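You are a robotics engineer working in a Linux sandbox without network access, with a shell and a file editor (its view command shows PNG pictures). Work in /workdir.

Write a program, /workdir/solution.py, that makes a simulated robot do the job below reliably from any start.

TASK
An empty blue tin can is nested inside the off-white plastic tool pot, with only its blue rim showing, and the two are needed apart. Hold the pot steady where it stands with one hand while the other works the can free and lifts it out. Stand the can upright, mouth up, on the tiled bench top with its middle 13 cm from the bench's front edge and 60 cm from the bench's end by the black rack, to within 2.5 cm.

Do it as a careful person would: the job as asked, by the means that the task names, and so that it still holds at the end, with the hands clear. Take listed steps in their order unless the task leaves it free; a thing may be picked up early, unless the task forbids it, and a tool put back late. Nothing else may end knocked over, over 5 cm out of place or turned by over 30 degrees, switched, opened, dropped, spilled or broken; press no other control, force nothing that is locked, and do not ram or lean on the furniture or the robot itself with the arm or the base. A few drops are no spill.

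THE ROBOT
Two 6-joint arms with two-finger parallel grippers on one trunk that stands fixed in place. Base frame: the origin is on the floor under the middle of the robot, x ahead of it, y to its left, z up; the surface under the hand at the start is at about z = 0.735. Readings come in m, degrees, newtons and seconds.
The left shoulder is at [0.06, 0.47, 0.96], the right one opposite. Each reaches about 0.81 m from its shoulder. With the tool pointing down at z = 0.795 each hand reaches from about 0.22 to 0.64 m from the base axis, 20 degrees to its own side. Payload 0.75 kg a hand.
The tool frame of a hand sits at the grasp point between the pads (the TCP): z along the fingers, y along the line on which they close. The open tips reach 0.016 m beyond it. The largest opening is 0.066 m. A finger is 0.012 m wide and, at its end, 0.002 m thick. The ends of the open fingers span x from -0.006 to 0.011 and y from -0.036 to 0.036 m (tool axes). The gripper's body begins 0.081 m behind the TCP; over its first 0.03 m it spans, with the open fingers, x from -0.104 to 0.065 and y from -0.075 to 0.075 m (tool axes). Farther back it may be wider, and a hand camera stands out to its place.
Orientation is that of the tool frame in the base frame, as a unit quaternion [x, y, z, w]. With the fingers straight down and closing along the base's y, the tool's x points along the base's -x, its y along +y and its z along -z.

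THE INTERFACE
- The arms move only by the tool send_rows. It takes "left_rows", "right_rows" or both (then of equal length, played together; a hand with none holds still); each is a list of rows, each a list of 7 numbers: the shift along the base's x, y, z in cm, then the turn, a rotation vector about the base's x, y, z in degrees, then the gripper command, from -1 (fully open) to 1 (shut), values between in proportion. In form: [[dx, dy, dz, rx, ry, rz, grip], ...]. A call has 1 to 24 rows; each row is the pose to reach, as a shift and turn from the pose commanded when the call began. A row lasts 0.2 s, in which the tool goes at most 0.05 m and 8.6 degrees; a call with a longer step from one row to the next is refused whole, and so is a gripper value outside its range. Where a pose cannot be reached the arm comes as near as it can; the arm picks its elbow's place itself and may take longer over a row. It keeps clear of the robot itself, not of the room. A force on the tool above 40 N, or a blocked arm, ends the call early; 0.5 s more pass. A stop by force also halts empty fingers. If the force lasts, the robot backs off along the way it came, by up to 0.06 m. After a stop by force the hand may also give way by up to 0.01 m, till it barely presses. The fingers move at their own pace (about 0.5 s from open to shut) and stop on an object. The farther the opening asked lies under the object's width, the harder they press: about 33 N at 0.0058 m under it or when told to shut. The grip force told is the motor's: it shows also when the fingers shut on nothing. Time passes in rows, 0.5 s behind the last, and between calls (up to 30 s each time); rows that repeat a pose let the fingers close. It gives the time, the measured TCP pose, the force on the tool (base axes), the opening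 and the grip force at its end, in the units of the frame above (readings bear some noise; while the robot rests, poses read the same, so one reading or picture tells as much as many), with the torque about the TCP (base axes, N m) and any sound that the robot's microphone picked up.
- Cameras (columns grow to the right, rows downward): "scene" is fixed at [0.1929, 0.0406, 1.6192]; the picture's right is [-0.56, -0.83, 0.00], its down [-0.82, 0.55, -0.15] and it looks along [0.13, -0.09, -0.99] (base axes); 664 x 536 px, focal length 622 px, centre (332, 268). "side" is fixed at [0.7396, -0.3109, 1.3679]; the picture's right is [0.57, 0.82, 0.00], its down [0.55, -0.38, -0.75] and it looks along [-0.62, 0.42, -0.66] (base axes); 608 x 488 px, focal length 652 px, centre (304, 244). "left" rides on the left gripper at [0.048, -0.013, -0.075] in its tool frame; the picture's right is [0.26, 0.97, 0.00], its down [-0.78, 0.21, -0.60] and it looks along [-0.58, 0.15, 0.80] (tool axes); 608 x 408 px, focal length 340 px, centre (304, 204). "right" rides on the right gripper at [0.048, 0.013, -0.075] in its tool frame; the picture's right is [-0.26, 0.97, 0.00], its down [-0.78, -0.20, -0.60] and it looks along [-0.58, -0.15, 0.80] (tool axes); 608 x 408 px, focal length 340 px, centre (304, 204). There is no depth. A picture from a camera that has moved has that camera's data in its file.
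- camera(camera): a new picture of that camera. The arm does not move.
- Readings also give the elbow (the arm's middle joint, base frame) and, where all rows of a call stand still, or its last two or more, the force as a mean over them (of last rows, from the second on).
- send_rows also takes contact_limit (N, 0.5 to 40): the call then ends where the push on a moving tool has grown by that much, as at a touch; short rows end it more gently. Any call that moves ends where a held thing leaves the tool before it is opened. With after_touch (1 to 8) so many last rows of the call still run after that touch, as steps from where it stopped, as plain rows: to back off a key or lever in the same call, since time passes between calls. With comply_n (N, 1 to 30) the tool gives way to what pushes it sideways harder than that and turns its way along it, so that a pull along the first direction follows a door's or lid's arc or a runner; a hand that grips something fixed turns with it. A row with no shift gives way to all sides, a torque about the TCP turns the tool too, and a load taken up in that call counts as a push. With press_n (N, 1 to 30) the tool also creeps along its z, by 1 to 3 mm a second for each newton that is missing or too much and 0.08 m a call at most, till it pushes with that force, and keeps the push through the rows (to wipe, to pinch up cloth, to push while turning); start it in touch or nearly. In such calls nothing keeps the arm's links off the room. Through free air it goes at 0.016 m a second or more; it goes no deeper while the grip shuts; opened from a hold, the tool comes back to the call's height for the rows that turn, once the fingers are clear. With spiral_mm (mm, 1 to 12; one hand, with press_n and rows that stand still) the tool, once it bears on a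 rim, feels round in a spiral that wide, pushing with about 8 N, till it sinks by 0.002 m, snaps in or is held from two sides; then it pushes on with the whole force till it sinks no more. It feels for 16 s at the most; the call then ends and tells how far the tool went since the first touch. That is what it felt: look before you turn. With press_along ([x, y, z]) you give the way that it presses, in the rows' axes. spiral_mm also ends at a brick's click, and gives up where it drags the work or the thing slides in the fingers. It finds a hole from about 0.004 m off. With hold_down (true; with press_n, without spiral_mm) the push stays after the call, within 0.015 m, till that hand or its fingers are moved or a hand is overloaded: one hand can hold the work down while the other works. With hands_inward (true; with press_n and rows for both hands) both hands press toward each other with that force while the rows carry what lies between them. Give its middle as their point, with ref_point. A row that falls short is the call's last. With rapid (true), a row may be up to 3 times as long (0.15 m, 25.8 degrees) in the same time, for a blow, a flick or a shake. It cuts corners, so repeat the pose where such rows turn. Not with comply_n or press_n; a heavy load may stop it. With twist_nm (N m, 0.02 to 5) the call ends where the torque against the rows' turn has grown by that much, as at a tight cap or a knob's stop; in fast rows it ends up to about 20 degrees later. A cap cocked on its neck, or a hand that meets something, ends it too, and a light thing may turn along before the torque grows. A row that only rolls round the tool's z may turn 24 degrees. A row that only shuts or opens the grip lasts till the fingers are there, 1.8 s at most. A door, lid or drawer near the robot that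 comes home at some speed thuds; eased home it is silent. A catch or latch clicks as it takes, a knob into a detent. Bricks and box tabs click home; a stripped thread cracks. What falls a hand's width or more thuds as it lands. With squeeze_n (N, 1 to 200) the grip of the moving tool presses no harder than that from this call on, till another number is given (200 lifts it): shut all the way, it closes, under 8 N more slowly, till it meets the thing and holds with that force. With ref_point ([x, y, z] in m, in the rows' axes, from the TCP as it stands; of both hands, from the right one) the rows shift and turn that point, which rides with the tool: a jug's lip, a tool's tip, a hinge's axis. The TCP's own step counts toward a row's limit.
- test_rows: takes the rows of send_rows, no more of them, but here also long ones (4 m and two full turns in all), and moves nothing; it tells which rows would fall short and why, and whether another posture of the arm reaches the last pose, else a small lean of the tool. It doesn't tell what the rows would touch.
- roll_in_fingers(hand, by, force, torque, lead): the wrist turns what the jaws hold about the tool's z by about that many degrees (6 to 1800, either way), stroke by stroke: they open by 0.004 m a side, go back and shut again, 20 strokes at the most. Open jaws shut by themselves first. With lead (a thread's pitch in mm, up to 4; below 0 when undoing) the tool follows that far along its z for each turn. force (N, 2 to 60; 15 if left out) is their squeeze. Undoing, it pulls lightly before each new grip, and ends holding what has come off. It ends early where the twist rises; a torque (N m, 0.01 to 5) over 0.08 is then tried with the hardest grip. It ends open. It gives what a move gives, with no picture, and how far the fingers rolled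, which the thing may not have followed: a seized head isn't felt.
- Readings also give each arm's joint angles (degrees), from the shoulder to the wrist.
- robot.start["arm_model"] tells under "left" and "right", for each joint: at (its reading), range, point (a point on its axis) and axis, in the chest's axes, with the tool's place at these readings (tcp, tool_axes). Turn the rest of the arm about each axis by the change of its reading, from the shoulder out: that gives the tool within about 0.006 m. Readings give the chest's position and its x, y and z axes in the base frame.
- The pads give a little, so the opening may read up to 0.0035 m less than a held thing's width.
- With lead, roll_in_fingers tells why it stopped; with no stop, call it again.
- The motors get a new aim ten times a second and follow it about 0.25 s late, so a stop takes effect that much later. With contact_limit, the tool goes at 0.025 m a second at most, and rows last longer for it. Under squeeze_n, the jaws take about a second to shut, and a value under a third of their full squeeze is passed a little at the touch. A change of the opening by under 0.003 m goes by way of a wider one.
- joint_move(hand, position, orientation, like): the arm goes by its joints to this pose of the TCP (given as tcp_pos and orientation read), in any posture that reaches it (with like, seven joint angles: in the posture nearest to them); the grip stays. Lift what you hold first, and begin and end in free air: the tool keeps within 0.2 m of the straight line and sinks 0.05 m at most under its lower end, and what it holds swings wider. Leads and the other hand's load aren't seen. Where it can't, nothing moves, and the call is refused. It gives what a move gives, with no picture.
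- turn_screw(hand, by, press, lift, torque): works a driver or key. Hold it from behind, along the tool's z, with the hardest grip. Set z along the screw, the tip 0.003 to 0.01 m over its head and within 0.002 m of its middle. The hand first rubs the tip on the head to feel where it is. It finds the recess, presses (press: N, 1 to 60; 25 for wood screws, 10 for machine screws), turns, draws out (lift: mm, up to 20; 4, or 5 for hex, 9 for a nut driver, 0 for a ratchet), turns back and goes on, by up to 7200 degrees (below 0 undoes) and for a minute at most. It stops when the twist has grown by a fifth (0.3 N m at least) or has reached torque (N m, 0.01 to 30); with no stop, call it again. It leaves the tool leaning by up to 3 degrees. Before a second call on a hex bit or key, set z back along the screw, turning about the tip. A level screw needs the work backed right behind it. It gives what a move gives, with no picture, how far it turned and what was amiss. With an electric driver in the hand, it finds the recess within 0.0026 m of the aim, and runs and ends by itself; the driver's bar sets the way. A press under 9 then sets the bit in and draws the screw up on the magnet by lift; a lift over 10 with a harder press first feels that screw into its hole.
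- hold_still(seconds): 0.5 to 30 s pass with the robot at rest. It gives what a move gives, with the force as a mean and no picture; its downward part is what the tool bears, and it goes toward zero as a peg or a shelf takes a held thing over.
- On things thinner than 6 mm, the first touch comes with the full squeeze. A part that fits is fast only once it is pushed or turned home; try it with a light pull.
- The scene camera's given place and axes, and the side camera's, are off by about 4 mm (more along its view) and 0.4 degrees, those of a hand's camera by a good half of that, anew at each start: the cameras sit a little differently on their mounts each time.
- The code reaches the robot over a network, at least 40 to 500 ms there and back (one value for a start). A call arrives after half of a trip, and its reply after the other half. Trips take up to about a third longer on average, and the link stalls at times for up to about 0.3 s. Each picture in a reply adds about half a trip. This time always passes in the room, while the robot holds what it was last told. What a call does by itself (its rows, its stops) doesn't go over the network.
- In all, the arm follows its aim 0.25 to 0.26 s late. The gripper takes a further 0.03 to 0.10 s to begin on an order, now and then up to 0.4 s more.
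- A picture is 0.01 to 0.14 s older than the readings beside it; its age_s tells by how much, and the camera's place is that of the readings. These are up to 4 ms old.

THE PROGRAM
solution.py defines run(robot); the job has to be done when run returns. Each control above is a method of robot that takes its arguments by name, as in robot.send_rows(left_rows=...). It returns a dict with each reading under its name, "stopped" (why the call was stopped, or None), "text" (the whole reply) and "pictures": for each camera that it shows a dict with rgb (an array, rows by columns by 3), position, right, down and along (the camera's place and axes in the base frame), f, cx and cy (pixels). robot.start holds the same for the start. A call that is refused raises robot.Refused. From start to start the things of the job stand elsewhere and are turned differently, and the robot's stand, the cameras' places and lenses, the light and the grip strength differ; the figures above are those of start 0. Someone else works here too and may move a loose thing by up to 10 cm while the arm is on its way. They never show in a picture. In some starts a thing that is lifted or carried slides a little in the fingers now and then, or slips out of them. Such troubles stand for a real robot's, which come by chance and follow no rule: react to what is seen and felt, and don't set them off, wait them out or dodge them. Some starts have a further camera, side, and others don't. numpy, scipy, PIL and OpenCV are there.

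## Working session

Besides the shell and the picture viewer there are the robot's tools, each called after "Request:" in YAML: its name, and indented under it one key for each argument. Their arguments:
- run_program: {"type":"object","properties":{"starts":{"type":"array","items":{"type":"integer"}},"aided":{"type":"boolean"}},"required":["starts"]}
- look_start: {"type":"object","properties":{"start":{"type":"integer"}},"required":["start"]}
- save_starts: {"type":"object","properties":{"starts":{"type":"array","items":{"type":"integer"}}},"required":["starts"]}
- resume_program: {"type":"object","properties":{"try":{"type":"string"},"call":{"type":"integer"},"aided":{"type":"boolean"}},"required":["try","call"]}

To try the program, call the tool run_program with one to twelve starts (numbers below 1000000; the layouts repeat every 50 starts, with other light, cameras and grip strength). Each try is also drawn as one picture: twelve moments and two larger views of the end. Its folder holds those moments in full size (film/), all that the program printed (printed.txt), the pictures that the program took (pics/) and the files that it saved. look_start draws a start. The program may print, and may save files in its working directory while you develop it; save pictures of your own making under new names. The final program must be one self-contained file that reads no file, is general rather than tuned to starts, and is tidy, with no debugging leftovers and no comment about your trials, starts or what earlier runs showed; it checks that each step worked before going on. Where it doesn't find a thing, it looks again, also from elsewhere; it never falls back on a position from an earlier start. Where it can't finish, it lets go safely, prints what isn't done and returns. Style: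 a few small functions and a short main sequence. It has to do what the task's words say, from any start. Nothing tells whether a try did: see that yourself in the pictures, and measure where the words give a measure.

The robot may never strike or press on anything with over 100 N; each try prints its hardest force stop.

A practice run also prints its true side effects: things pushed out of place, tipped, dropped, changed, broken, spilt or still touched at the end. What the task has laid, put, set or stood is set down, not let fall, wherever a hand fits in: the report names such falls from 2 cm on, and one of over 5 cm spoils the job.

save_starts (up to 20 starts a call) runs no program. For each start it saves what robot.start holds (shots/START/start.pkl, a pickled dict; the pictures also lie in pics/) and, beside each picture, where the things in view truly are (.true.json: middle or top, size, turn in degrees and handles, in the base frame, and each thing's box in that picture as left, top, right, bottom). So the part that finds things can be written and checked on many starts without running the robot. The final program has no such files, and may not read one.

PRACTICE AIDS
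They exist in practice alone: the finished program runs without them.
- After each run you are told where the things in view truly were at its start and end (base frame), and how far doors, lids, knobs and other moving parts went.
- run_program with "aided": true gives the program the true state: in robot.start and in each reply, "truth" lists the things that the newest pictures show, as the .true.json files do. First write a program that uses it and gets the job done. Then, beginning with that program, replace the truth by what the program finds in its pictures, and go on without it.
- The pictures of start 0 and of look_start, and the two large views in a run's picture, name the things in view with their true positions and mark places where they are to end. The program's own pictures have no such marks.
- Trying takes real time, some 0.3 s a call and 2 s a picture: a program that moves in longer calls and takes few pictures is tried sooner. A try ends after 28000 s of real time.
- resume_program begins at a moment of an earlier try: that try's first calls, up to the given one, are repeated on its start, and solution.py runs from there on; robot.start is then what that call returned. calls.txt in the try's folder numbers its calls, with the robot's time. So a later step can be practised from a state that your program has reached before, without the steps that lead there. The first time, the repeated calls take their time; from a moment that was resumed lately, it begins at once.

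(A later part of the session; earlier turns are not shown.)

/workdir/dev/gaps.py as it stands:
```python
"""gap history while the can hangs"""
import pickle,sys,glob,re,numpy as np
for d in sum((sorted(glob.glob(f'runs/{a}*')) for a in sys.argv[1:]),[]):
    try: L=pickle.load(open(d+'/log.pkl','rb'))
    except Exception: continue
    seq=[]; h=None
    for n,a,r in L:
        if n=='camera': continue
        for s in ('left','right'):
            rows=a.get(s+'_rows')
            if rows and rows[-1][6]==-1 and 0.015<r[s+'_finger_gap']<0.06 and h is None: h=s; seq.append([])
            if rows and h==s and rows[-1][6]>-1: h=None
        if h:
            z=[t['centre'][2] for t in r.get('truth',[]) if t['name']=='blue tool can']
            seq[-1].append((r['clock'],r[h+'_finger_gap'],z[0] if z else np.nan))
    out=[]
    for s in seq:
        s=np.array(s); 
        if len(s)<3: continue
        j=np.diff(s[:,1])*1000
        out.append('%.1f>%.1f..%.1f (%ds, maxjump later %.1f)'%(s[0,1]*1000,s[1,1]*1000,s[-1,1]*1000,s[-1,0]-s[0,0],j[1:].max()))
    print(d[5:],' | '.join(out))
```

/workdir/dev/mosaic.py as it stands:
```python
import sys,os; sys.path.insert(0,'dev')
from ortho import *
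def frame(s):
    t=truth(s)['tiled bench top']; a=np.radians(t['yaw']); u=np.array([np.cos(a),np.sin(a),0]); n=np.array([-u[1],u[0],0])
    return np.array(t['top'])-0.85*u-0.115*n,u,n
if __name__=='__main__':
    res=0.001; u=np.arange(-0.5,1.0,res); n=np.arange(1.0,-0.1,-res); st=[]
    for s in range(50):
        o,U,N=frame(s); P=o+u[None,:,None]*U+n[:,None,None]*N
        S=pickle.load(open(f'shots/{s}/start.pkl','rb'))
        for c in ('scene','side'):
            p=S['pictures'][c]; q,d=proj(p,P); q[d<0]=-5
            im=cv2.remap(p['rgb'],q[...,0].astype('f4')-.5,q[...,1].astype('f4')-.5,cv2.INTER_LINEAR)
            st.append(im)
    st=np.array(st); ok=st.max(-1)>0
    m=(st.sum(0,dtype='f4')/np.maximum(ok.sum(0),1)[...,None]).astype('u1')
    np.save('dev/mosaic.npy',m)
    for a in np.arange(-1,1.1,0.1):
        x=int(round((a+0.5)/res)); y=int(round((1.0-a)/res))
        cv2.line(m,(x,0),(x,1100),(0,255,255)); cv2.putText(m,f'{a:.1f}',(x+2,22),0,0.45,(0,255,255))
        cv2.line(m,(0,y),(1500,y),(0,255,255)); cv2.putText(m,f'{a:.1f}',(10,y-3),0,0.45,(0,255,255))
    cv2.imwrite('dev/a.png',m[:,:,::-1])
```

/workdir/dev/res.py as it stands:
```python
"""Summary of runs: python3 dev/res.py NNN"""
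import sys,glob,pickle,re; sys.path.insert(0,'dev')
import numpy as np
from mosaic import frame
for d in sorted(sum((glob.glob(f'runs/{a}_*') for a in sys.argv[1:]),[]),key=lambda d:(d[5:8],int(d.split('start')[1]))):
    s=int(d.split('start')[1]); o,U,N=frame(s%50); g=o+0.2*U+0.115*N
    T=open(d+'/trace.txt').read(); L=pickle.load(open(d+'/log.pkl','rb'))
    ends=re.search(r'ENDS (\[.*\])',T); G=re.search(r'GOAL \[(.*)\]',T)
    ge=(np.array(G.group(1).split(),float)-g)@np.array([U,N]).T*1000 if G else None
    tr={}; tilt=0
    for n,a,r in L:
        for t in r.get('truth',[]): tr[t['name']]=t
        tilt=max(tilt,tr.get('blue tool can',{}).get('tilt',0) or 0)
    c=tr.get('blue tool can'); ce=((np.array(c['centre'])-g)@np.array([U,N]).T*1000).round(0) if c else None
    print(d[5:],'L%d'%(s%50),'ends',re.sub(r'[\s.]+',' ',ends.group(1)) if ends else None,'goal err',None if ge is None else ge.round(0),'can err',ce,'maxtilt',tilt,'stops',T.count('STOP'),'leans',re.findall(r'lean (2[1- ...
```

Request:
run_program:
  starts: [369,379,213,338,335,301,328,303,341,318,331,355]
  aided: true

```text
start 369: the program ran to its end; ended at 134 s after 71 calls; force stops 0; side effects: none; picture: runs/036_start369/film.png
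truly, at the start (base frame, m): white tool pot middle [0.414, -0.052, 0.798], turned -45.0 degrees; blue tool can middle [0.418, -0.056, 0.794], turned -45.0 degrees; tiled bench top top [0.813, -0.318, 0.735], turned -45.0 degrees; green carrier bag middle [0.581, 0.279, 0.762]; brown scrap board middle [0.58, 0.311, 0.746], turned -70.0 degrees; key scrap board middle [0.651, 0.233, 0.746], turned -35.0 degrees; yellow scrap board middle [0.651, 0.266, 0.758], turned -13.0 degrees
truly, at the end (base frame, m): white tool pot middle [0.416, -0.055, 0.798], turned -43.0 degrees; blue tool can middle [0.358, 0.153, 0.79], turned -48.0 degrees; white woven sack middle [0.621, 0.67, 0.846], turned -45.0 degrees
Done

start 379: the program ran to its end; ended at 120 s after 66 calls; force stops 0; side effects: none; picture: runs/036_start379/film.png
truly, at the start (base frame, m): white tool pot middle [0.57, -0.038, 0.798], turned -45.0 degrees; blue tool can middle [0.573, -0.041, 0.794], turned -45.0 degrees; tiled bench top top [0.884, -0.389, 0.735], turned -45.0 degrees; green carrier bag middle [0.651, 0.209, 0.762]; brown scrap board middle [0.651, 0.241, 0.746], turned -70.0 degrees
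truly, at the end (base frame, m): white tool pot middle [0.57, -0.037, 0.798], turned -44.0 degrees; blue tool can middle [0.425, 0.07, 0.79], turned -44.0 degrees
Done

start 213: the program ran to its end; ended at 136 s after 71 calls; force stops 0; side effects: none; picture: runs/036_start213/film.png
truly, at the start (base frame, m): white tool pot middle [0.464, -0.074, 0.798], turned -45.0 degrees; blue tool can middle [0.467, -0.077, 0.794], turned -45.0 degrees; tiled bench top top [0.849, -0.354, 0.735], turned -45.0 degrees; green carrier bag middle [0.616, 0.244, 0.762]; brown scrap board middle [0.615, 0.276, 0.746], turned -70.0 degrees
truly, at the end (base frame, m): white tool pot middle [0.465, -0.076, 0.798], turned -44.0 degrees; blue tool can middle [0.392, 0.109, 0.79], turned -46.0 degrees
Done

start 338: the program ran to its end; ended at 137 s after 73 calls; force stops 0; side effects: none; picture: runs/036_start338/film.png
truly, at the start (base frame, m): white tool pot middle [0.483, -0.002, 0.798], turned -45.0 degrees; blue tool can middle [0.486, -0.006, 0.794], turned -45.0 degrees; tiled bench top top [0.884, -0.389, 0.735], turned -45.0 degrees
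truly, at the end (base frame, m): white tool pot middle [0.487, -0.005, 0.798], turned -43.0 degrees; blue tool can middle [0.427, 0.087, 0.79], turned -56.0 degrees
Done

start 335: the program ran to its end; ended at 128 s after 68 calls; force stops 0; side effects: none; picture: runs/036_start335/film.png
truly, at the start (base frame, m): white tool pot middle [0.557, 0.02, 0.798], turned -45.0 degrees; blue tool can middle [0.561, 0.016, 0.794], turned -45.0 degrees; tiled bench top top [0.849, -0.354, 0.735], turned -45.0 degrees; green carrier bag middle [0.616, 0.244, 0.762]; brown scrap board middle [0.615, 0.276, 0.746], turned -70.0 degrees; yellow scrap board middle [0.686, 0.231, 0.758], turned -13.0 degrees; key scrap board middle [0.686, 0.198, 0.746], turned -35.0 degrees; stored circuit board middle [0.745, 0.401, 0.755], turned -48.0 degrees
truly, at the end (base frame, m): white tool pot middle [0.558, 0.02, 0.798], turned -45.0 degrees; blue tool can middle [0.391, 0.105, 0.79], turned -30.0 degrees
Done

start 301: the program ran to its end; ended at 126 s after 65 calls; force stops 0; side effects: none; picture: runs/036_start301/film.png
truly, at the start (base frame, m): white tool pot middle [0.434, -0.033, 0.798], turned -45.0 degrees; blue tool can middle [0.438, -0.036, 0.794], turned -45.0 degrees; tiled bench top top [0.813, -0.318, 0.735], turned -45.0 degrees; green carrier bag middle [0.581, 0.279, 0.762]; brown scrap board middle [0.58, 0.311, 0.746], turned -70.0 degrees; yellow scrap board middle [0.651, 0.266, 0.758], turned -13.0 degrees; key scrap board middle [0.651, 0.233, 0.746], turned -35.0 degrees; cooker less key middle [0.728, 0.432, 0.895], slid to -0.0 (shut 0.0, open 0.001); cooker more key middle [0.745, 0.415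, 0.895], slid to -0.0 (shut 0.0, open 0.001); cooker rice key middle [0.762, 0.398, 0.895], slid to -0.0 (shut 0.0, open 0.001); cooker timer key middle [0.747, 0.437, 0.895], slid to -0.0 (shut 0.0, open 0.001); cooker soup key middle [0.764, 0.42, 0.895], slid to -0.0 (shut 0.0, open 0.001); cooker milk key middle [0.779, 0.381, 0.894], slid to -0.0 (shut 0.0, open 0.001); cooker fry key middle [0.781, 0.403, 0.894], slid to -0.0 (shut 0.0, open 0.001); stored circuit board middle [0.709, 0.436, 0.755], turned -48.0 degrees; stored circuit board middle [0.748, 0.465, 0.818], turned -42.0 degrees
truly, at the end (base frame, m): white tool pot middle [0.435, -0.034, 0.798], turned -45.0 degrees; blue tool can middle [0.355, 0.146, 0.79], turned -45.0 degrees; white woven sack middle [0.621, 0.67, 0.846], turned -45.0 degrees
truly, parts that move: cooker less key slides from 0 (shut) to 1 (open) mm: -0 at the start, -0 to -0 on the way, -0 at the end; cooker more key slides from 0 (shut) to 1 (open) mm: -0 at the start, -0 to -0 on the way, -0 at the end; cooker rice key slides from 0 (shut) to 1 (open) mm: -0 at the start, -0 to -0 on the way, -0 at the end; cooker timer key slides from 0 (shut) to 1 (open) mm: -0 at the start, -0 to -0 on the way, -0 at the end; cooker soup key slides from 0 (shut) to 1 (open) mm: -0 at the start, -0 to -0 on the way, -0 at the end; cooker milk key slides from 0 (shut) to 1 (open) mm: -0 at the start, -0 to -0 on the way, -0 at the end; cooker fry key slides from 0 (shut) to 1 (open) mm: -0 at the start, -0 to -0 on the way, -0 at the end
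Done

start 328: the program ran to its end; ended at 136 s after 74 calls; force stops 0; side effects: none; picture: runs/036_start328/film.png
truly, at the start (base frame, m): white tool pot middle [0.602, -0.121, 0.798], turned -45.0 degrees; blue tool can middle [0.605, -0.124, 0.794], turned -45.0 degrees; tiled bench top top [0.813, -0.318, 0.735], turned -45.0 degrees; green carrier bag middle [0.581, 0.279, 0.762]; brown scrap board middle [0.58, 0.311, 0.746], turned -70.0 degrees; key scrap board middle [0.651, 0.233, 0.746], turned -35.0 degrees; yellow scrap board middle [0.651, 0.266, 0.758], turned -13.0 degrees
truly, at the end (base frame, m): white tool pot middle [0.602, -0.123, 0.798], turned -44.0 degrees; blue tool can middle [0.356, 0.143, 0.79], turned -35.0 degrees; tiled bench top top [0.813, -0.318, 0.735], turned -45.0 degrees; white woven sack middle [0.621, 0.67, 0.846], turned -45.0 degrees
truly, parts that move: long nose pliers handle turns from 0 (shut) to 32 (open) degrees: 0 at the start, 0 to 0 on the way, 0 at the end; red clip jaw turns from 0 (shut) to 28 (open) degrees: -0 at the start, -0 to -0 on the way, -0 at the end
Done

start 303: the program ran to its end; ended at 212 s after 117 calls; force stops 0; side effects: none; picture: runs/036_start303/film.png
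truly, at the start (base frame, m): white tool pot middle [0.613, -0.132, 0.798], turned -45.0 degrees; blue tool can middle [0.617, -0.136, 0.794], turned -45.0 degrees; tiled bench top top [0.849, -0.353, 0.735], turned -45.0 degrees; green carrier bag middle [0.616, 0.244, 0.762]; brown scrap board middle [0.615, 0.276, 0.746], turned -70.0 degrees; key scrap board middle [0.686, 0.198, 0.746], turned -35.0 degrees; yellow scrap board middle [0.686, 0.231, 0.758], turned -13.0 degrees
truly, at the end (base frame, m): white tool pot middle [0.615, -0.133, 0.798], turned -44.0 degrees; blue tool can middle [0.389, 0.106, 0.79], turned -38.0 degrees; white woven sack middle [0.656, 0.635, 0.846], turned -45.0 degrees
Done

start 341: the program ran to its end; ended at 124 s after 66 calls; force stops 0; side effects: none; picture: runs/036_start341/film.png
truly, at the start (base frame, m): white tool pot middle [0.54, -0.058, 0.798], turned -45.0 degrees; blue tool can middle [0.543, -0.062, 0.794], turned -45.0 degrees; tiled bench top top [0.849, -0.353, 0.735], turned -45.0 degrees; green carrier bag middle [0.616, 0.244, 0.762]; brown scrap board middle [0.615, 0.276, 0.746], turned -70.0 degrees; yellow scrap board middle [0.686, 0.231, 0.758], turned -13.0 degrees; key scrap board middle [0.686, 0.198, 0.746], turned -35.0 degrees
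truly, at the end (base frame, m): white tool pot middle [0.54, -0.06, 0.798], turned -46.0 degrees; blue tool can middle [0.392, 0.106, 0.79], turned -44.0 degrees; white woven sack middle [0.656, 0.635, 0.846], turned -45.0 degrees
Done

start 318: the program ran to its end; ended at 154 s after 67 calls; force stops 0; side effects: none; picture: runs/036_start318/film.png
truly, at the start (base frame, m): white tool pot middle [0.522, -0.015, 0.798], turned -45.0 degrees; blue tool can middle [0.525, -0.019, 0.794], turned -45.0 degrees; tiled bench top top [0.813, -0.389, 0.735], turned -45.0 degrees; green carrier bag middle [0.58, 0.209, 0.762]; brown scrap board middle [0.58, 0.241, 0.746], turned -70.0 degrees; yellow scrap board middle [0.651, 0.195, 0.758], turned -13.0 degrees; key scrap board middle [0.65, 0.163, 0.746], turned -35.0 degrees
truly, at the end (base frame, m): white tool pot middle [0.525, -0.018, 0.798], turned -44.0 degrees; blue tool can middle [0.359, 0.074, 0.79], turned -46.0 degrees
truly, parts that move: long nose pliers handle turns from 0 (shut) to 32 (open) degrees: 0 at the start, 0 to 0 on the way, 0 at the end
Done

start 331: the program ran to its end; ended at 136 s after 66 calls; force stops 0; side effects: none; picture: runs/036_start331/film.png
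truly, at the start (base frame, m): white tool pot middle [0.475, -0.062, 0.798], turned -45.0 degrees; blue tool can middle [0.479, -0.066, 0.794], turned -45.0 degrees; tiled bench top top [0.849, -0.354, 0.735], turned -45.0 degrees; green carrier bag middle [0.616, 0.244, 0.762]; brown scrap board middle [0.615, 0.276, 0.746], turned -70.0 degrees
truly, at the end (base frame, m): white tool pot middle [0.476, -0.063, 0.798], turned -45.0 degrees; blue tool can middle [0.389, 0.112, 0.79], turned -45.0 degrees; white woven sack middle [0.656, 0.635, 0.846], turned -45.0 degrees
Done

start 355: the program ran to its end; ended at 129 s after 68 calls; force stops 0; side effects: none; picture: runs/036_start355/film.png
truly, at the start (base frame, m): white tool pot middle [0.474, -0.064, 0.798], turned -45.0 degrees; blue tool can middle [0.477, -0.067, 0.794], turned -45.0 degrees; tiled bench top top [0.778, -0.424, 0.735], turned -45.0 degrees; green carrier bag middle [0.545, 0.173, 0.762]; brown scrap board middle [0.545, 0.205, 0.746], turned -70.0 degrees; yellow scrap board middle [0.615, 0.16, 0.758], turned -13.0 degrees; key scrap board middle [0.615, 0.127, 0.746], turned -35.0 degrees; cooker less key middle [0.692, 0.326, 0.895], slid to -0.0 (shut 0.0, open 0.001)
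truly, at the end (base frame, m): white tool pot middle [0.475, -0.066, 0.798], turned -44.0 degrees; blue tool can middle [0.319, 0.039, 0.79], turned -41.0 degrees; tiled bench top top [0.778, -0.424, 0.735], turned -45.0 degrees; white woven sack middle [0.585, 0.564, 0.846], turned -45.0 degrees; cooker less key middle [0.692, 0.326, 0.895], slid to -0.0 (shut 0.0, open 0.001); cooker timer key middle [0.711, 0.331, 0.895], slid to -0.0 (shut 0.0, open 0.001)
truly, parts that move: cooker less key slides from 0 (shut) to 1 (open) mm: -0 at the start, -0 to -0 on the way, -0 at the end; cooker timer key slides from 0 (shut) to 1 (open) mm: -0 at the start, -0 to -0 on the way, -0 at the end; cooker soup key slides from 0 (shut) to 1 (open) mm: -0 at the start, -0 to -0 on the way, -0 at the end; long nose pliers handle turns from 0 (shut) to 32 (open) degrees: 0 at the start, 0 to 0 on the way, 0 at the end; cooker power key slides from 0 (shut) to 2 (open) mm: -0 at the start, -0 to -0 on the way, -0 at the end
Done
```

```bash
cd /workdir; python3 dev/gaps.py 036; python3 dev/lift2.py 036; python3 dev/res.py 036 | sed 's/ends.*goal/goal/'
```

```text
036_start213 30.8>31.2..32.8 (41s, maxjump later 0.4)
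036_start301 29.0>32.8..34.0 (42s, maxjump later 0.3)
036_start303 32.3>37.0..37.2 (15s, maxjump later 0.2) | 33.0>40.0..40.5 (45s, maxjump later 0.3) | 34.5>35.0..35.2 (14s, maxjump later 0.2)
036_start318 26.4>31.0..32.5 (50s, maxjump later 0.2)
036_start328 27.4>28.1..31.7 (45s, maxjump later 0.8)
036_start331 29.7>30.7..32.3 (46s, maxjump later 0.2)
036_start335 33.0>35.1..39.8 (42s, maxjump later 4.4)
036_start338 23.8>29.2..30.2 (40s, maxjump later 0.3)
036_start341 29.6>30.0..30.7 (40s, maxjump later 0.4)
036_start355 27.4>28.9..31.1 (44s, maxjump later 0.8)
036_start369 23.8>31.3..35.5 (40s, maxjump later 2.3)
036_start379 35.2>39.8..39.9 (40s, maxjump later 0.1)
tart213 l23 (e0,1,1 c4,0 t0) ( c3,1 t1) (e-4,-0,-5 c3,2 t0) (e-0,-1,-2 c7,1 t1) (e-1,-2,-0 c5,0 t2) (e2,1,2 c9,2 t2)
tart301 l23 (e-0,-0,-0 c4,0 t0) ( c1,-1 t0) (e-1,-1,1 c3,3 t2) (e-0,-1,-7 c7,0 t2) (e-1,-0,-3 c6,1 t3) (e2,-1,4 c11,1 t3)
tart303 l31 (e0,1,2 c4,4 t0) ( c2,6 t0) (e-2,-1,-7 c2,-3 t1) (e1,-1,-3 c3,-7 t2) (e2,1,4 c6,-5 t4) (e0,-1,0 c3,-15 t7)
tart318 l29 (e-2,-1,-1 c4,-1 t0) ( c-1,1 t1) (e-3,-2,-8 c0,0 t5) (e0,-2,-0 c5,-2 t7) (e-1,0,-0 c3,-2 t8) (e1,1,0 c5,-8 t12)
tart328 l26 (e1,0,2 c4,0 t0) ( c0,0 t1) (e1,-2,-9 c3,-2 t3) (e-2,-0,0 c3,-1 t5) (e-1,-3,-6 c5,-6 t6) (e2,1,4 c8,-7 t11)
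tart331 l23 (e2,0,-0 c4,0 t0) ( c2,0 t1) (e-1,-2,-1 c6,1 t1) (e0,1,-6 c6,2 t1) (e1,-0,0 c7,1 t1) (e1,-1,0 c7,0 t2)
tart335 l32 (e1,-1,0 c1,5 t0) ( c0,7 t0) (e-2,0,-11 c0,1 t6) (e2,-5,-8 c4,-4 t7) (e0,0,-0 c3,-4 t8) (e-0,-0,1 c1,-13 t12)
tart338 l23 (e-0,-2,-4 c4,-1 t0) ( c1,0 t0) (e-1,-2,-6 c2,0 t5) (e1,-1,-4 c4,-3 t6) (e-0,0,-0 c3,-2 t7) (e0,1,7 c5,-8 t13)
tart341 l23 (e1,1,2 c4,0 t0) ( c2,0 t1) (e-1,-2,-8 c5,-3 t3) (e1,-1,-1 c7,-3 t5) (e-0,1,-1 c6,-4 t6) (e1,-1,1 c9,-14 t10)
tart355 l23 (e0,1,1 c4,-1 t0) ( c2,0 t1) (e1,-2,-5 c2,0 t1) (e1,-1,-3 c2,0 t2) (e0,1,0 c1,1 t3) (e-2,-0,2 c0,0 t5)
tart369 l23 (e2,-1,0 c4,-1 t0) ( c0,-2 t0) (e-0,-1,-4 c0,0 t4) (e-0,-1,0 c0,1 t7) (e0,-0,0 c0,0 t8) (e-0,-1,1 c0,0 t8)
tart379 l32 (e1,1,1 c5,1 t0) ( c0,4 t1) (e1,1,-7 c4,0 t4) (e-0,0,-3 c6,-3 t4) (e-0,-2,4 c6,-6 t5) (e-1,1,-2 c10,-10 t9)
mean [[-1.1, -1.0, -6.0], [0.3, -1.1, -3.0], [0.1, -0.3, -0.2], [0.4, -0.1, 1.6]] sd [[1.4, 0.9, 3.2], [0.8, 1.3, 2.7], [0.9, 1.0, 2.5], [1.2, 0.9, 2.2]]
036_start213 L13 goal err [-11.  12.] can err [-1.  4.] maxtilt 10 stops 0 leans ['23'] held None [1.2 2.8 1.6]
036_start301 L1 goal err [3. 1.] can err [-2.  4.] maxtilt 14 stops 0 leans ['23'] held None [-0.1 0.5 0.2]
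036_start303 L3 goal err [12.  2.] can err [-1.  0.] maxtilt 8 stops 0 leans ['29', '31', '32'] held [3.2 2.6 0.8] [3.3 4.2 1. ] [ 0.3 -0.1 3.1] None None
036_start318 L18 goal err [8. 6.] can err [2. 6.] maxtilt 13 stops 0 leans ['29'] held None None
036_start328 L28 goal err [ 4. -1.] can err [1. 3.] maxtilt 13 stops 0 leans ['26'] held None None
036_start331 L31 goal err [-2.  1.] can err [-5.  4.] maxtilt 10 stops 0 leans ['23'] held None None
036_start335 L35 goal err [7. 3.] can err [2. 1.] maxtilt 12 stops 0 leans ['32'] held None [ 0.2 -4.2 2.8]
036_start338 L38 goal err [-4. -0.] can err [-10.  13.] maxtilt 16 stops 0 leans ['23'] held None None
036_start341 L41 goal err [1. 7.] can err [2. 2.] maxtilt 11 stops 0 leans ['23'] held None None
036_start355 L5 goal err [14. -0.] can err [-2.  3.] maxtilt 7 stops 0 leans ['23'] held None None
036_start369 L19 goal err [-4.  5.] can err [-5. 11.] maxtilt 19 stops 0 leans ['23'] held None None
036_start379 L29 goal err [-1.  2.] can err [1. 0.] maxtilt 10 stops 0 leans ['32'] held [0.7 3. 0.2] [-0.4 0.1 1.6]
```

```bash
cd /workdir; ls; ls dev; wc -l dev/p1.py dev/p2.py dev/p3.py; cat dev/build.sh
```

```text
__pycache__
dev
pics
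runs
shots
solution.py
start0
a.png
apex.py
arm.py
base.py
build.sh
collect.py
debug.py
e1.py
e2.py
e20.py
e3.py
e4.py
e5.py
e6.py
f1.py
faults.py
gaps.py
gaps2.py
grip.py
grip2.py
grip_show.py
hang.py
joints.py
k1.py
k2.py
lag.py
lay.py
leads.npy
leans.py
lift.py
lift2.py
mosaic.npy
mosaic.py
ortho.png
ortho.py
p1.py
p1_old.py
p2.py
p2_016.py
p2_old.py
p3.py
p3_016.py
p3_old.py
pr.py
probe.py
probe_show.py
q.sh
res.py
resume_head.py
shallow.py
sheet.py
sheet_scene.png
sheet_side.png
show.py
stops.py
sweep.py
t1.py
t10.py
t11.py
t12.py
t13.py
t14.py
t15.py
t16.py
t17.py
t18.py
t19.py
t2.py
t3.py
t4.py
t5.py
t6.py
t7.py
t8.py
t9.py
tips.py
tips2.py
tmp.png
v021
v027
v028
vis.py
  264 dev/p1.py
  272 dev/p2.py
  257 dev/p3.py
  793 total
cd /workdir && cat dev/p1.py dev/p2.py dev/p3.py dev/debug.py > solution.py && python3 -c "import ast;ast.parse(open('solution.py').read())" && python3 -c "import solution" && echo built
```

```bash
cd /workdir; cat dev/p1.py
```

```text
"""Lifts the blue can out of the off-white pot and stands it at its place on the tiled bench.

The tile pattern is the common frame: it gives the bench's edges and corrects the pose of each hand's camera.
One hand presses the pot down by its rim; the other spreads its fingers inside the can and lifts it out.
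Lengths are in metres and angles in radians.
"""
import itertools
from collections import namedtuple
from types import SimpleNamespace

import cv2
import numpy as np
from scipy import ndimage, optimize
from scipy.spatial.transform import Rotation

UP = np.array([0.0, 0.0, 1.0])
BENCH_Z = 0.735
FROM_FRONT, FROM_END = 0.13, 0.60  # the can's place, from the bench's edges
ORIGIN = np.array([0.45, 0.0, 0.0])  # of the bench's coordinates; any point ahead of the robot serves
TILE_STEPS = np.array([[0.08, 0.0], [0.04, 0.072]])  # the shifts under which the pattern repeats
TILE_CELLS = np.array([[1 / 0.04, 0.0], [1 / 0.08, 1 / 0.048]])  # from bench coordinates to tile counts

OPEN = 0.066
HOLDING_REACH = 0.815  # from a shoulder to the farthest pot that its hand can hold
EASY_STRETCH = 0.562  # from a shoulder to its wrist, with the elbow still well bent
HANGING_SLANT = 0.06  # of a vessel on the leaning fingers
# Per joint, how far its aim must lead to make up for gravity and for friction; each arm refines this as it moves.
SAG_AND_PLAY = np.radians([[0, -1.55, -0.37, 0, 0.1, 0], [0.15, 1.2, 0.48, 0.1, 0.22, 0.05]]).T
# The left hand's poses for finding the bench's end: along and into the bench from the shoulder, swing and lean.
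LOOKOUTS = ((0.46, -0.03, -0.45, 0.4), (0.42, 0.05, -0.35, 0.25), (0.38, 0.11, -0.25, 0.17),
            (0.32, 0.14, -0.25, 0.17), (0.26, 0.14, -0.35, 0.17), (0.3, 0.05, -0.55, 0.17))

Vessel = namedtuple("Vessel", "name radius top grip_depth")
POT = Vessel("pot", 0.0435, BENCH_Z + 0.125, 0.022)
CAN = Vessel("can", 0.031, BENCH_Z + 0.11, 0.007)


class Setback(Exception):
    """A step did not work."""


def require(condition, trouble):
    if not condition:
        raise Setback(trouble)


def heading(angle):
    return np.array([np.cos(angle), np.sin(angle), 0.0])


def bearing(vector):
    return np.arctan2(vector[1], vector[0])


def apart(a, b):
    return np.linalg.norm((a - b)[:2])


def turn(vector):
    return Rotation.from_rotvec(vector).as_matrix()


def rotvec(matrix):
    return Rotation.from_matrix(matrix).as_rotvec()


def grid(middle, reach, step):
    sides = [np.arange(-round(r / step), round(r / step) + 1) * step for r in reach]
    return middle + np.stack(np.meshgrid(*sides), -1).reshape(-1, len(reach))


def climb(score, start, steps):
    options = {"initial_simplex": start + np.vstack([np.zeros(len(start)), np.diag(steps)]), "fatol": 1e-3}
    found = optimize.minimize(lambda x: -score(x), start, method="Nelder-Mead", options=options)
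    return found.x, -found.fun


def thin(items, count):
    return items[np.random.default_rng(0).permutation(len(items))[:count]]


# Seeing


class View:
    """A picture with its camera's pose."""

    def __init__(self, picture):
        self.rgb = cv2.GaussianBlur(np.asarray(picture["rgb"], np.float32), (0, 0), 0.8)
        self.shade = np.log(self.rgb.mean(-1) + 20)
        self.place = np.array(picture["position"], float)
        self.axes = turn(rotvec(np.column_stack([picture[axis] for axis in ("right", "down", "along")])))
        self.focal, self.centre = picture["f"], np.array([picture["cx"], picture["cy"]]) - 0.5
        self.registered = False

    def shade_at(self, points):
        local = (points - self.place) @ self.axes
        pixels = self.centre + self.focal * local[..., :2] / np.maximum(local[..., 2:], 1e-3)
        return ndimage.map_coordinates(self.shade, np.moveaxis(pixels[..., ::-1], -1, 0), order=1, cval=np.nan)

    def on_bench(self, pixels, change=np.zeros(6)):
        """Where the pixels meet the bench plane, with the camera turned and shifted by change."""
        rays = np.c_[(pixels - self.centre) / self.focal, np.ones(len(pixels))] @ (turn(change[:3]) @ self.axes).T
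        place = self.place + change[3:]
        return place + rays * (BENCH_Z - place[2]) / np.minimum(rays[:, 2:], -1e-3)

    def is_near(self, points):
        return np.linalg.norm(points - self.place, axis=1) < 1

    def red_pixels(self):
        """The pixels of red tiles, and those on their sharp outlines."""
        r, g, b = np.moveaxis(self.rgb, -1, 0)
        redness = (r - 2 * g + b) / (r + g + b + 30)
        red = ndimage.binary_opening((redness > 0.11) & (r > 1.25 * b))
        outline = red & ~ndimage.binary_erosion(red, border_value=1) & (ndimage.minimum_filter(redness, 5) < 0.05)
        return [np.argwhere(mask)[:, ::-1].astype(float) for mask in (red, outline)]


class Bench:
    """The bench's tile pattern: its direction, its offset and where it stops at the front."""

    def __init__(self, yaw, *offset):
        self.yaw, self.offset, self.front = yaw, np.array(offset), -np.inf
        self.axes = np.array([heading(yaw), heading(yaw + np.pi / 2)])

    def flat(self, points):
        """Distances along and into the bench."""
        return (points - ORIGIN) @ self.axes.T

    def point(self, along, into, height):
        return ORIGIN + np.array([along, into]) @ self.axes + height * UP

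    def behind_front(self, points, margin=0.0):
        return self.flat(points)[:, 1] > self.front + margin

    def cells(self, points):
        return (self.flat(points) - self.offset) @ TILE_CELLS.T

    def on_red(self, points):
        return np.floor(self.cells(points)).sum(-1) % 3 == 0

    def likeness(self, points):
        """A smooth score that peaks when the points lie on red tiles."""
        s, t = (self.cells(points).T - 0.5) * (2 * np.pi / 3)
        return np.mean(np.cos(s + t) + np.cos(2 * s - t) + np.cos(2 * t - s))

    def outline_gap(self, points):
        """How far, in tiles, each point lies outside the nearest red tile."""
        cells = self.cells(points)[:, None]
        corners = np.floor(cells) + grid(0, (1, 1), 1)
        return np.where(corners.sum(-1) % 3 == 0, np.abs(cells - corners - 0.5).max(-1) - 0.5, 9).min(1)


def pattern_stop(distances, matches):
    """The least distance down to which the red pixels go on matching the pattern."""
    order = np.argsort(-distances)
    gains = np.cumsum(matches[order] - 0.75)
    return distances[order][np.argmax(gains > gains.max() - 5)]


def rough_bench(faces):
    """The direction and offset of the pattern that best explains these red points."""
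    few, offsets = thin(faces, 1500), grid(0, (0.4, 0.4), 0.2) @ TILE_STEPS

    def likeness(guess):
        return Bench(*guess).likeness(few)

    sectors = np.radians(np.arange(-180, 0, 2)).reshape(6, -1)
    guesses = [max(([yaw, *offset] for yaw in yaws for offset in offsets), key=likeness) for yaws in sectors]
    fits = [climb(likeness, guess, [0.01, 0.005, 0.005])[0] for guess in guesses]
    return max(fits, key=lambda fit: Bench(*fit).on_red(faces).mean())


def fit_bench(view):
    """The bench as a fixed camera shows it, or None."""
    faces, outlines = view.red_pixels()
    if len(faces) < 2000:
        return None
    faces, outlines = view.on_bench(faces), view.on_bench(thin(outlines, 6000))
    fit = rough_bench(faces)
    for _ in range(3):
        bench = Bench(*fit)
        bench.front = pattern_stop(bench.flat(faces)[:, 1], bench.on_red(faces))
        inside = outlines[bench.behind_front(outlines, 0.005)]
        fit = optimize.least_squares(lambda guess: Bench(*guess).outline_gap(inside), fit,
                                     loss="cauchy", f_scale=0.05, x_scale=0.01).x
    matches = bench.on_red(faces[bench.behind_front(faces)])
    return bench if len(matches) > 2000 and matches.mean() > 0.8 else None


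def register(view, bench, doubt):
    """Corrects a hand camera's pose, uncertain by doubt (turn, shift), by the tiles; tells whether they matched."""
    faces, outlines = view.red_pixels()
    scale = np.repeat(doubt, 3)

    def usable(pixels, change):
        points = view.on_bench(pixels, change * scale)
        return pixels[bench.behind_front(points, 0.01) & view.is_near(points)]

    def coarse(change):
        return 0.015 * change @ change - bench.likeness(view.on_bench(few, change * scale))

    def fine(change):
        gaps = bench.outline_gap(view.on_bench(edges, change * scale))
        return 0.005 * change @ change + np.log1p((gaps / 0.04) ** 2).mean()

    few = thin(usable(faces, np.zeros(6)), 800)
    if len(few) < 800:
        return False
    guesses = sorted(grid(0, (2.4, 2.4, 2.4, 0, 0, 0), 0.6), key=coarse)[:20]
    change = min((optimize.minimize(coarse, guess) for guess in guesses), key=lambda found: found.fun).x
    repeats = grid(0, (2, 2), 1) @ TILE_STEPS @ bench.axes / doubt[1]
    for _ in range(2):
        change[3:] = min(change[3:] + repeats, key=np.linalg.norm)
        edges = thin(usable(outlines, change), 2000)
        change = optimize.minimize(fine, change, tol=1e-3).x
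    matches = bench.on_red(view.on_bench(usable(faces, change), change * scale))
    view.quality = matches.mean(), len(matches), change  #DBG
    if len(matches) < 800 or matches.mean() < 0.8 or np.abs(change).max() > 4:
        return False
    view.place, view.axes = view.place + (change * scale)[3:], turn((change * scale)[:3]) @ view.axes
    return True


def fit_end(view, bench):
    """How far along the bench the tiles in view stop toward the rack, or None if too few show."""
    points = view.on_bench(view.red_pixels()[0])
    points = points[bench.behind_front(points) & view.is_near(points)]
    along, matches = bench.flat(points)[:, 0], bench.on_red(points)
    for near in np.arange(along.min(), along.max(), 0.01):
        strip = matches[np.abs(along - near) < 0.02]
        if len(strip) > 120 and strip.mean() > 0.85:
            return pattern_stop(along[along < near + 0.03], matches[along < near + 0.03])
    return None


def mouth_score(view, middles, radius, band, count):
    """How clearly a light rim round a dark mouth shows at these places, up to 1."""
    spokes = np.array([heading(a) for a in np.arange(count) * 2 * np.pi / count])
    rim, inside = (view.shade_at(middles[..., None, :] + r * spokes) for r in (radius + band, radius - band))
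    return np.nan_to_num(np.tanh(2 * (rim - inside))).mean(-1)


def find_mouth(view, radius, near, reach, rise=0.0):
    """The middle of a level round mouth within reach of near and rise of its height, or None."""

    def refine(start, band):
        return climb(lambda middle: mouth_score(view, middle, radius, band, 180), start, [0.001, 0.001, rise / 10])

    tried = grid(near, (reach, reach, rise), 0.003)
    likeliest = tried[np.argsort(mouth_score(view, tried, radius, 0.0018, 24))[-12:]]
    middle, score = max((refine(start, 0.0013) for start in likeliest), key=lambda found: found[1])
    view.score = score  #DBG
    pixel = np.linalg.norm(middle - view.place) / view.focal
    return refine(middle, 1.2 * pixel)[0] if score > 0.55 else None


def fingers_from_middle(view, middle, azimuth):
    """How far short of a dark mouth's middle the light wedge of the shut fingers ends in the picture."""
    ahead = heading(azimuth)
    points = middle + grid([-0.023, 0.0], (0.012, 0.012), 0.0005) @ [ahead, np.cross(UP, ahead)]
    flanks = points[:, None] - [r * heading(azimuth + a) for a in (-0.96, 0.96) for r in np.arange(1, 9) / 1000]
    contrast = view.shade_at(flanks - 0.0012 * ahead) - view.shade_at(flanks + 0.0012 * ahead)
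    return (middle - points[np.nan_to_num(np.tanh(6 * contrast)).mean(1).argmax()]) @ ahead
```

```bash
cd /workdir; cat dev/p2.py
```

```text
# Moving


def hand_axes(azimuth, lean):
    """Tool axes that lean from straight down toward azimuth, with the camera on the upper side."""
    z = np.sin(lean) * heading(azimuth) - np.cos(lean) * UP
    y = heading(azimuth - np.pi / 2)
    return np.column_stack([np.cross(y, z), y, z])


class Chain:
    """The kinematics of one arm's six working joints."""

    def __init__(self, model, chest):
        self.real = np.ptp(model["range"], axis=1) > 0
        self.rest, self.limits = np.radians(model["at"])[self.real], np.radians(model["range"])[self.real].T
        self.limits += np.radians([[5, 5, 28, 5, 5, 5], [-5, -3, -5, -5, -5, -5]])
        self.pivots, self.hinges = (model["point"] + chest)[self.real], np.array(model["axis"])[self.real]
        self.rest_place, self.rest_axes = model["tcp"] + chest, turn(rotvec(np.transpose(model["tool_axes"])))
        self.shoulder, self.hand_length = self.pivots[1], np.linalg.norm(self.rest_place - self.pivots[4])

    def forward(self, joints):
        spin, slide = np.eye(3), np.zeros(3)
        for pivot, step in zip(self.pivots, turn(self.hinges * (joints - self.rest)[:, None])):
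            spin, slide = spin @ step, slide + spin @ (pivot - step @ pivot)
        return spin @ self.rest_place + slide, spin @ self.rest_axes

    def miss(self, joints, place, axes):
        at, facing = self.forward(joints)
        return np.r_[at - place, 0.04 * rotvec(facing @ axes.T)]

    def solve(self, place, axes, seed, bounded=True):
        """The joints nearest to a pose; beyond reach the place comes before the orientation."""
        bounds = self.limits if bounded else (-np.inf, np.inf)
        return optimize.least_squares(self.miss, np.clip(seed, *bounds), bounds=bounds, args=(place, axes),
                                      gtol=1e-9, max_nfev=40).x

    def posture(self, place, axes):
        """The joints for a pose with the wrist least rolled."""
        waist = self.hinges[0, 2] * bearing(place - self.shoulder)
        seeds = ([waist, 0.5, 1.4, first, 0.6, last] for first in (-1.8, 0, 1.8) for last in (-1.8, 1.8))
        found = [self.solve(place, axes, seed) for seed in seeds]
        return min(found, key=lambda q: np.linalg.norm(self.miss(q, place, axes)) + 1e-4 * np.abs(q[3:]).max())


class Arm(Chain):
    """One arm. It learns how far each joint's aim must lead, and where its camera shows it to be."""

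    def __init__(self, robot, name):
        super().__init__(robot.start["arm_model"][name], np.array(robot.start["chest position"]))
        self.robot, self.name, self.reply = robot, name, robot.start
        self.side = 1 if name == "left" else -1
        self.aim, self.grip = self.joints() + SAG_AND_PLAY[:, 0], -1.0
        self.sag_and_play, self.doubt = SAG_AND_PLAY.copy(), np.tile(np.eye(2), (6, 1, 1))
        self.shift, self.twist = np.zeros(3), np.eye(3)  # from the pose that is read to the true one
        self.bench = self.load = self.view = None

    def reading(self, key):
        return np.array(self.reply[f"{self.name}_{key}"])

    def read_pose(self):
        return self.reading("tcp_pos"), Rotation.from_quat(self.reading("orientation")).as_matrix()

    def pose(self):
        place, axes = self.read_pose()
        return place + self.shift, self.twist @ axes

    def joints(self):
        return self.solve(*self.read_pose(), np.radians(self.reading("joint angles"))[self.real], bounded=False)

    def stretch(self, place, axes):
        """The distance from the shoulder to the wrist that a pose needs."""
        return np.linalg.norm(place - self.shift - self.hand_length * self.twist.T @ axes[:, 2] - self.shoulder)

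    def stopped(self):
        """Whether the last call was cut short. Only at long reach may mere joint friction read as a great force."""
        if self.reply["stopped"]:
            print("STOP", self.reply["stopped"][:90], self.reading("joint angles"), self.reading("finger_gap"))  #DBG
            self.aim = self.joints() + self.sag_and_play[:, 0]
            self.doubt += np.diag([1.0, 0.0])
            require(self.stretch(*self.pose()) > 0.54, f"the {self.name} arm was stopped: {self.reply['stopped']}")
        return bool(self.reply["stopped"])

    def tries(self):
        yield from range(6)
        raise Setback(f"the {self.name} arm is stopped again and again")

    def jump(self, place, axes):
        """Goes through free air by the joints; where the robot plans no way, by even steps of all joints."""
        aim = self.posture(place, axes) + SAG_AND_PLAY[:, 0]
        place, axes = self.forward(aim)
        like = np.zeros(len(self.real))
        like[self.real] = np.degrees(aim)
        self.shift, self.twist = np.zeros(3), np.eye(3)
        self.doubt += np.diag([1.0, 0.25])
        for _ in self.tries():
            try:
                self.reply = self.robot.joint_move(hand=self.name, position=place.tolist(), like=like.tolist(),
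                                                   orientation=Rotation.from_matrix(axes).as_quat().tolist())
            except self.robot.Refused:
                print("REFUSED jump")  #DBG
                if self.send(np.linspace(self.aim, aim, 48)):
                    return
            else:
                self.aim = aim
                if not self.stopped():
                    return

    def send(self, aims):
        """Plays joint aims as rows; tells whether they all ran."""
        for first in range(0, len(aims), 24):
            start, facing = self.forward(self.aim)
            rows = [np.r_[100 * (place - start), np.degrees(rotvec(axes @ facing.T)), self.grip].tolist()
                    for place, axes in map(self.forward, aims[first:first + 24])]
            self.reply = self.robot.send_rows(**{f"{self.name}_rows": rows})
            self.aim = aims[first + len(rows) - 1]
            if self.stopped():
                return False
        return True

    def set_gap(self, gap):
        self.grip = 1 - 2 * gap / OPEN
        for _ in self.tries():
            if self.send([self.aim]):
                return

    def plan(self, place, axes, step):
        """The aims for a straight line, and the way each joint last turns; a joint turning back takes up its play."""
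        held = joints = self.joints()
        start, facing = self.forward(joints)
        shift, swing = place - self.pose()[0], rotvec(self.twist.T @ axes @ facing.T)
        count = int(max(np.linalg.norm(shift) / step, np.linalg.norm(swing) / 0.05)) + 1
        aims, way, lead = [self.aim], np.zeros(6), self.aim - joints
        for share in np.arange(1, count + 1) / count:
            joints = self.solve(start + share * shift, turn(share * swing) @ facing, joints)
            moving = np.abs(joints - held) > [0.001, 0.001, 0.001, 0.006, 0.004, 0.01]
            way = np.where(moving, np.sign(joints - held), way)
            lead = np.where(moving, self.sag_and_play[:, 0] + way * self.sag_and_play[:, 1], lead)
            slack = np.abs(held + lead - aims[-1]).max()
            if slack > 0.015:
                aims.extend(np.linspace(aims[-1], held + lead, int(slack / 0.04) + 2)[1:])
            held = np.where(moving, joints, held)
            aims.append(held + lead)
        return aims[1:] + aims[-1:] * 2, way

    def move(self, place, axes, step=0.015, free=True):
        distance = np.linalg.norm(place - self.pose()[0])
        for _ in self.tries():
            aims, way = self.plan(place, axes, step)
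            if self.send(aims):
                return self.learn(way * free, distance)

    def learn(self, way, distance):
        """A Kalman step on the sag and play of each joint that turned freely."""
        surprise = self.aim - self.joints() - self.sag_and_play[:, 0] - way * self.sag_and_play[:, 1]
        self.doubt += np.diag([4.0, 1.0]) * (distance + 0.005)
        for joint in np.flatnonzero(way * (np.abs(surprise) < 0.035)):
            weights, doubt = np.array([1, way[joint]]), self.doubt[joint]
            gain = doubt @ weights / (weights @ doubt @ weights + 0.005)
            self.sag_and_play[joint] += gain * surprise[joint]
            doubt -= np.outer(gain, weights @ doubt)
        least, most = SAG_AND_PLAY * [1, 0.3] - [0.02, 0], SAG_AND_PLAY * [1, 2] + [0.02, 0.003]
        self.sag_and_play = np.clip(self.sag_and_play, least, most)

    def settle(self, place, axes, step=0.015, within=0.005):
        """Moves and corrects until the hand is at its place; an error in height counts half."""
        for _ in range(4):
            self.move(place, axes, step)
            error = np.linalg.norm((self.pose()[0] - place) * [1, 1, 0.5])
            if error < within:
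                return
        require(error < within + 0.005, f"the {self.name} hand cannot get to its place")

    def bear_down(self, place, axes, above):
        """Lowers the hand from above place by small steps, until what lies under it holds it back."""
        height = np.inf
        for aim in place + np.outer(np.arange(above, -0.025, -0.004), UP):
            self.move(aim, axes, step=0.003, free=False)
            before, height = height, self.pose()[0][2]
            if height > aim[2] + 0.0065 and height > before - 0.002:
                return
        raise Setback(f"the {self.name} hand met nothing")

    def look(self):
        """A picture from the hand; where the tiles show, they correct the hand's pose."""
        view = View(self.robot.camera(camera=self.name)["pictures"][self.name])
        tcp, axes = self.read_pose()[0], view.axes
        offset = view.place - tcp
        view.place, view.axes = tcp + self.shift + self.twist @ offset, self.twist @ axes
        view.registered = register(view, self.bench, (0.025, 0.006) if self.shift.any() else (0.06, 0.012))
        if view.registered:
            self.twist = view.axes @ axes.T
            self.shift = view.place - self.twist @ offset - tcp
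        return view

    def find(self, vessel, near, reach):
        """Where the hand's camera shows a vessel's mouth; if it has been moved, the step must be planned anew."""
        self.view = self.look()
        middle = find_mouth(self.view, vessel.radius, near, reach, rise=0.012)
        require(middle is not None, f"the {self.name} hand does not see the {vessel.name}")
        require(apart(middle, near) < 0.025 or not self.view.registered, f"the {vessel.name} has been moved")
        return middle

    def park(self):
        """Draws the empty hand up from its work, opens it and takes it out of the cameras' way."""
        place, axes = self.pose()
        home = self.shoulder + [0.28, 0.0, 0.13]
        if place[2] < POT.top + 0.08:
            self.move(place + 0.012 * UP, axes, step=0.006)
            self.move(place + 0.06 * (UP - axes[:, 2]), axes)
        if self.grip > -1:
            self.set_gap(OPEN)
        if np.linalg.norm(place - home) > 0.03:
            self.jump(home, hand_axes(-self.side * np.pi / 2, 0.0))


class Load:
    """A vessel that hangs on fingers spread inside its mouth. It is steered by the middle of its foot."""

    def __init__(self, arm, vessel, mouth, azimuth, lean):
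        place, axes = arm.pose()
        self.arm, self.vessel, self.azimuth, self.lean = arm, vessel, azimuth, lean
        self.offset, self.gap = axes.T @ (mouth - place), arm.reading("finger_gap")
        self.body = axes.T @ (HANGING_SLANT * heading(azimuth) - UP) * (vessel.top - BENCH_Z)

    def held(self):
        return self.arm.reading("finger_gap") < OPEN - 0.003

    def hang(self):
        """The foot in tool axes; the tapered fingers part further as the vessel slides down them."""
        return self.offset + self.body + [0, 0, self.arm.reading("finger_gap") - self.gap]

    def foot(self):
        place, axes = self.arm.pose()
        return place + axes @ self.hang()

    def look(self):
        """Corrects by a picture where the hand is and how the vessel hangs on it."""
        view = self.arm.look()
        axes = self.arm.pose()[1]
        expected = self.foot() - axes @ self.body
        mouth = find_mouth(view, self.vessel.radius, expected, 0.012, rise=0.009)
        print("     held", None if mouth is None else ((mouth - expected) * 1000).round(1))  #DBG
        if mouth is not None:
            self.offset += axes.T @ ((mouth - expected) * [1, 1, 0])

    def hand_pose(self, foot):
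        """The hand's pose for this place of the foot; it leans more where the elbow would get too straight."""
        for lean in self.lean + np.radians(np.arange(0, 20, 0.25)):
            axes = hand_axes(self.azimuth, lean)
            if self.arm.stretch(foot - axes @ self.hang(), axes) < EASY_STRETCH:
                break
        return foot - axes @ self.hang(), axes

    def centred(self, foot, share):
        """The place for the foot that keeps this lowest share of the slanting vessel centred over foot."""
        return foot + self.hand_pose(foot)[1] @ self.body * [share / 2, share / 2, 0]

    def carry(self, foot, step=0.012, within=0.008):
        self.arm.settle(*self.hand_pose(foot), step, within)
        require(self.held(), f"the {self.vessel.name} slipped off the fingers")

    def set_down(self, foot, above=0.012):
        self.arm.bear_down(*self.hand_pose(foot), above)
        self.let_go()

    def let_go(self):
        self.arm.set_gap(0.01)
        self.arm.load = None
        self.arm.park()
```

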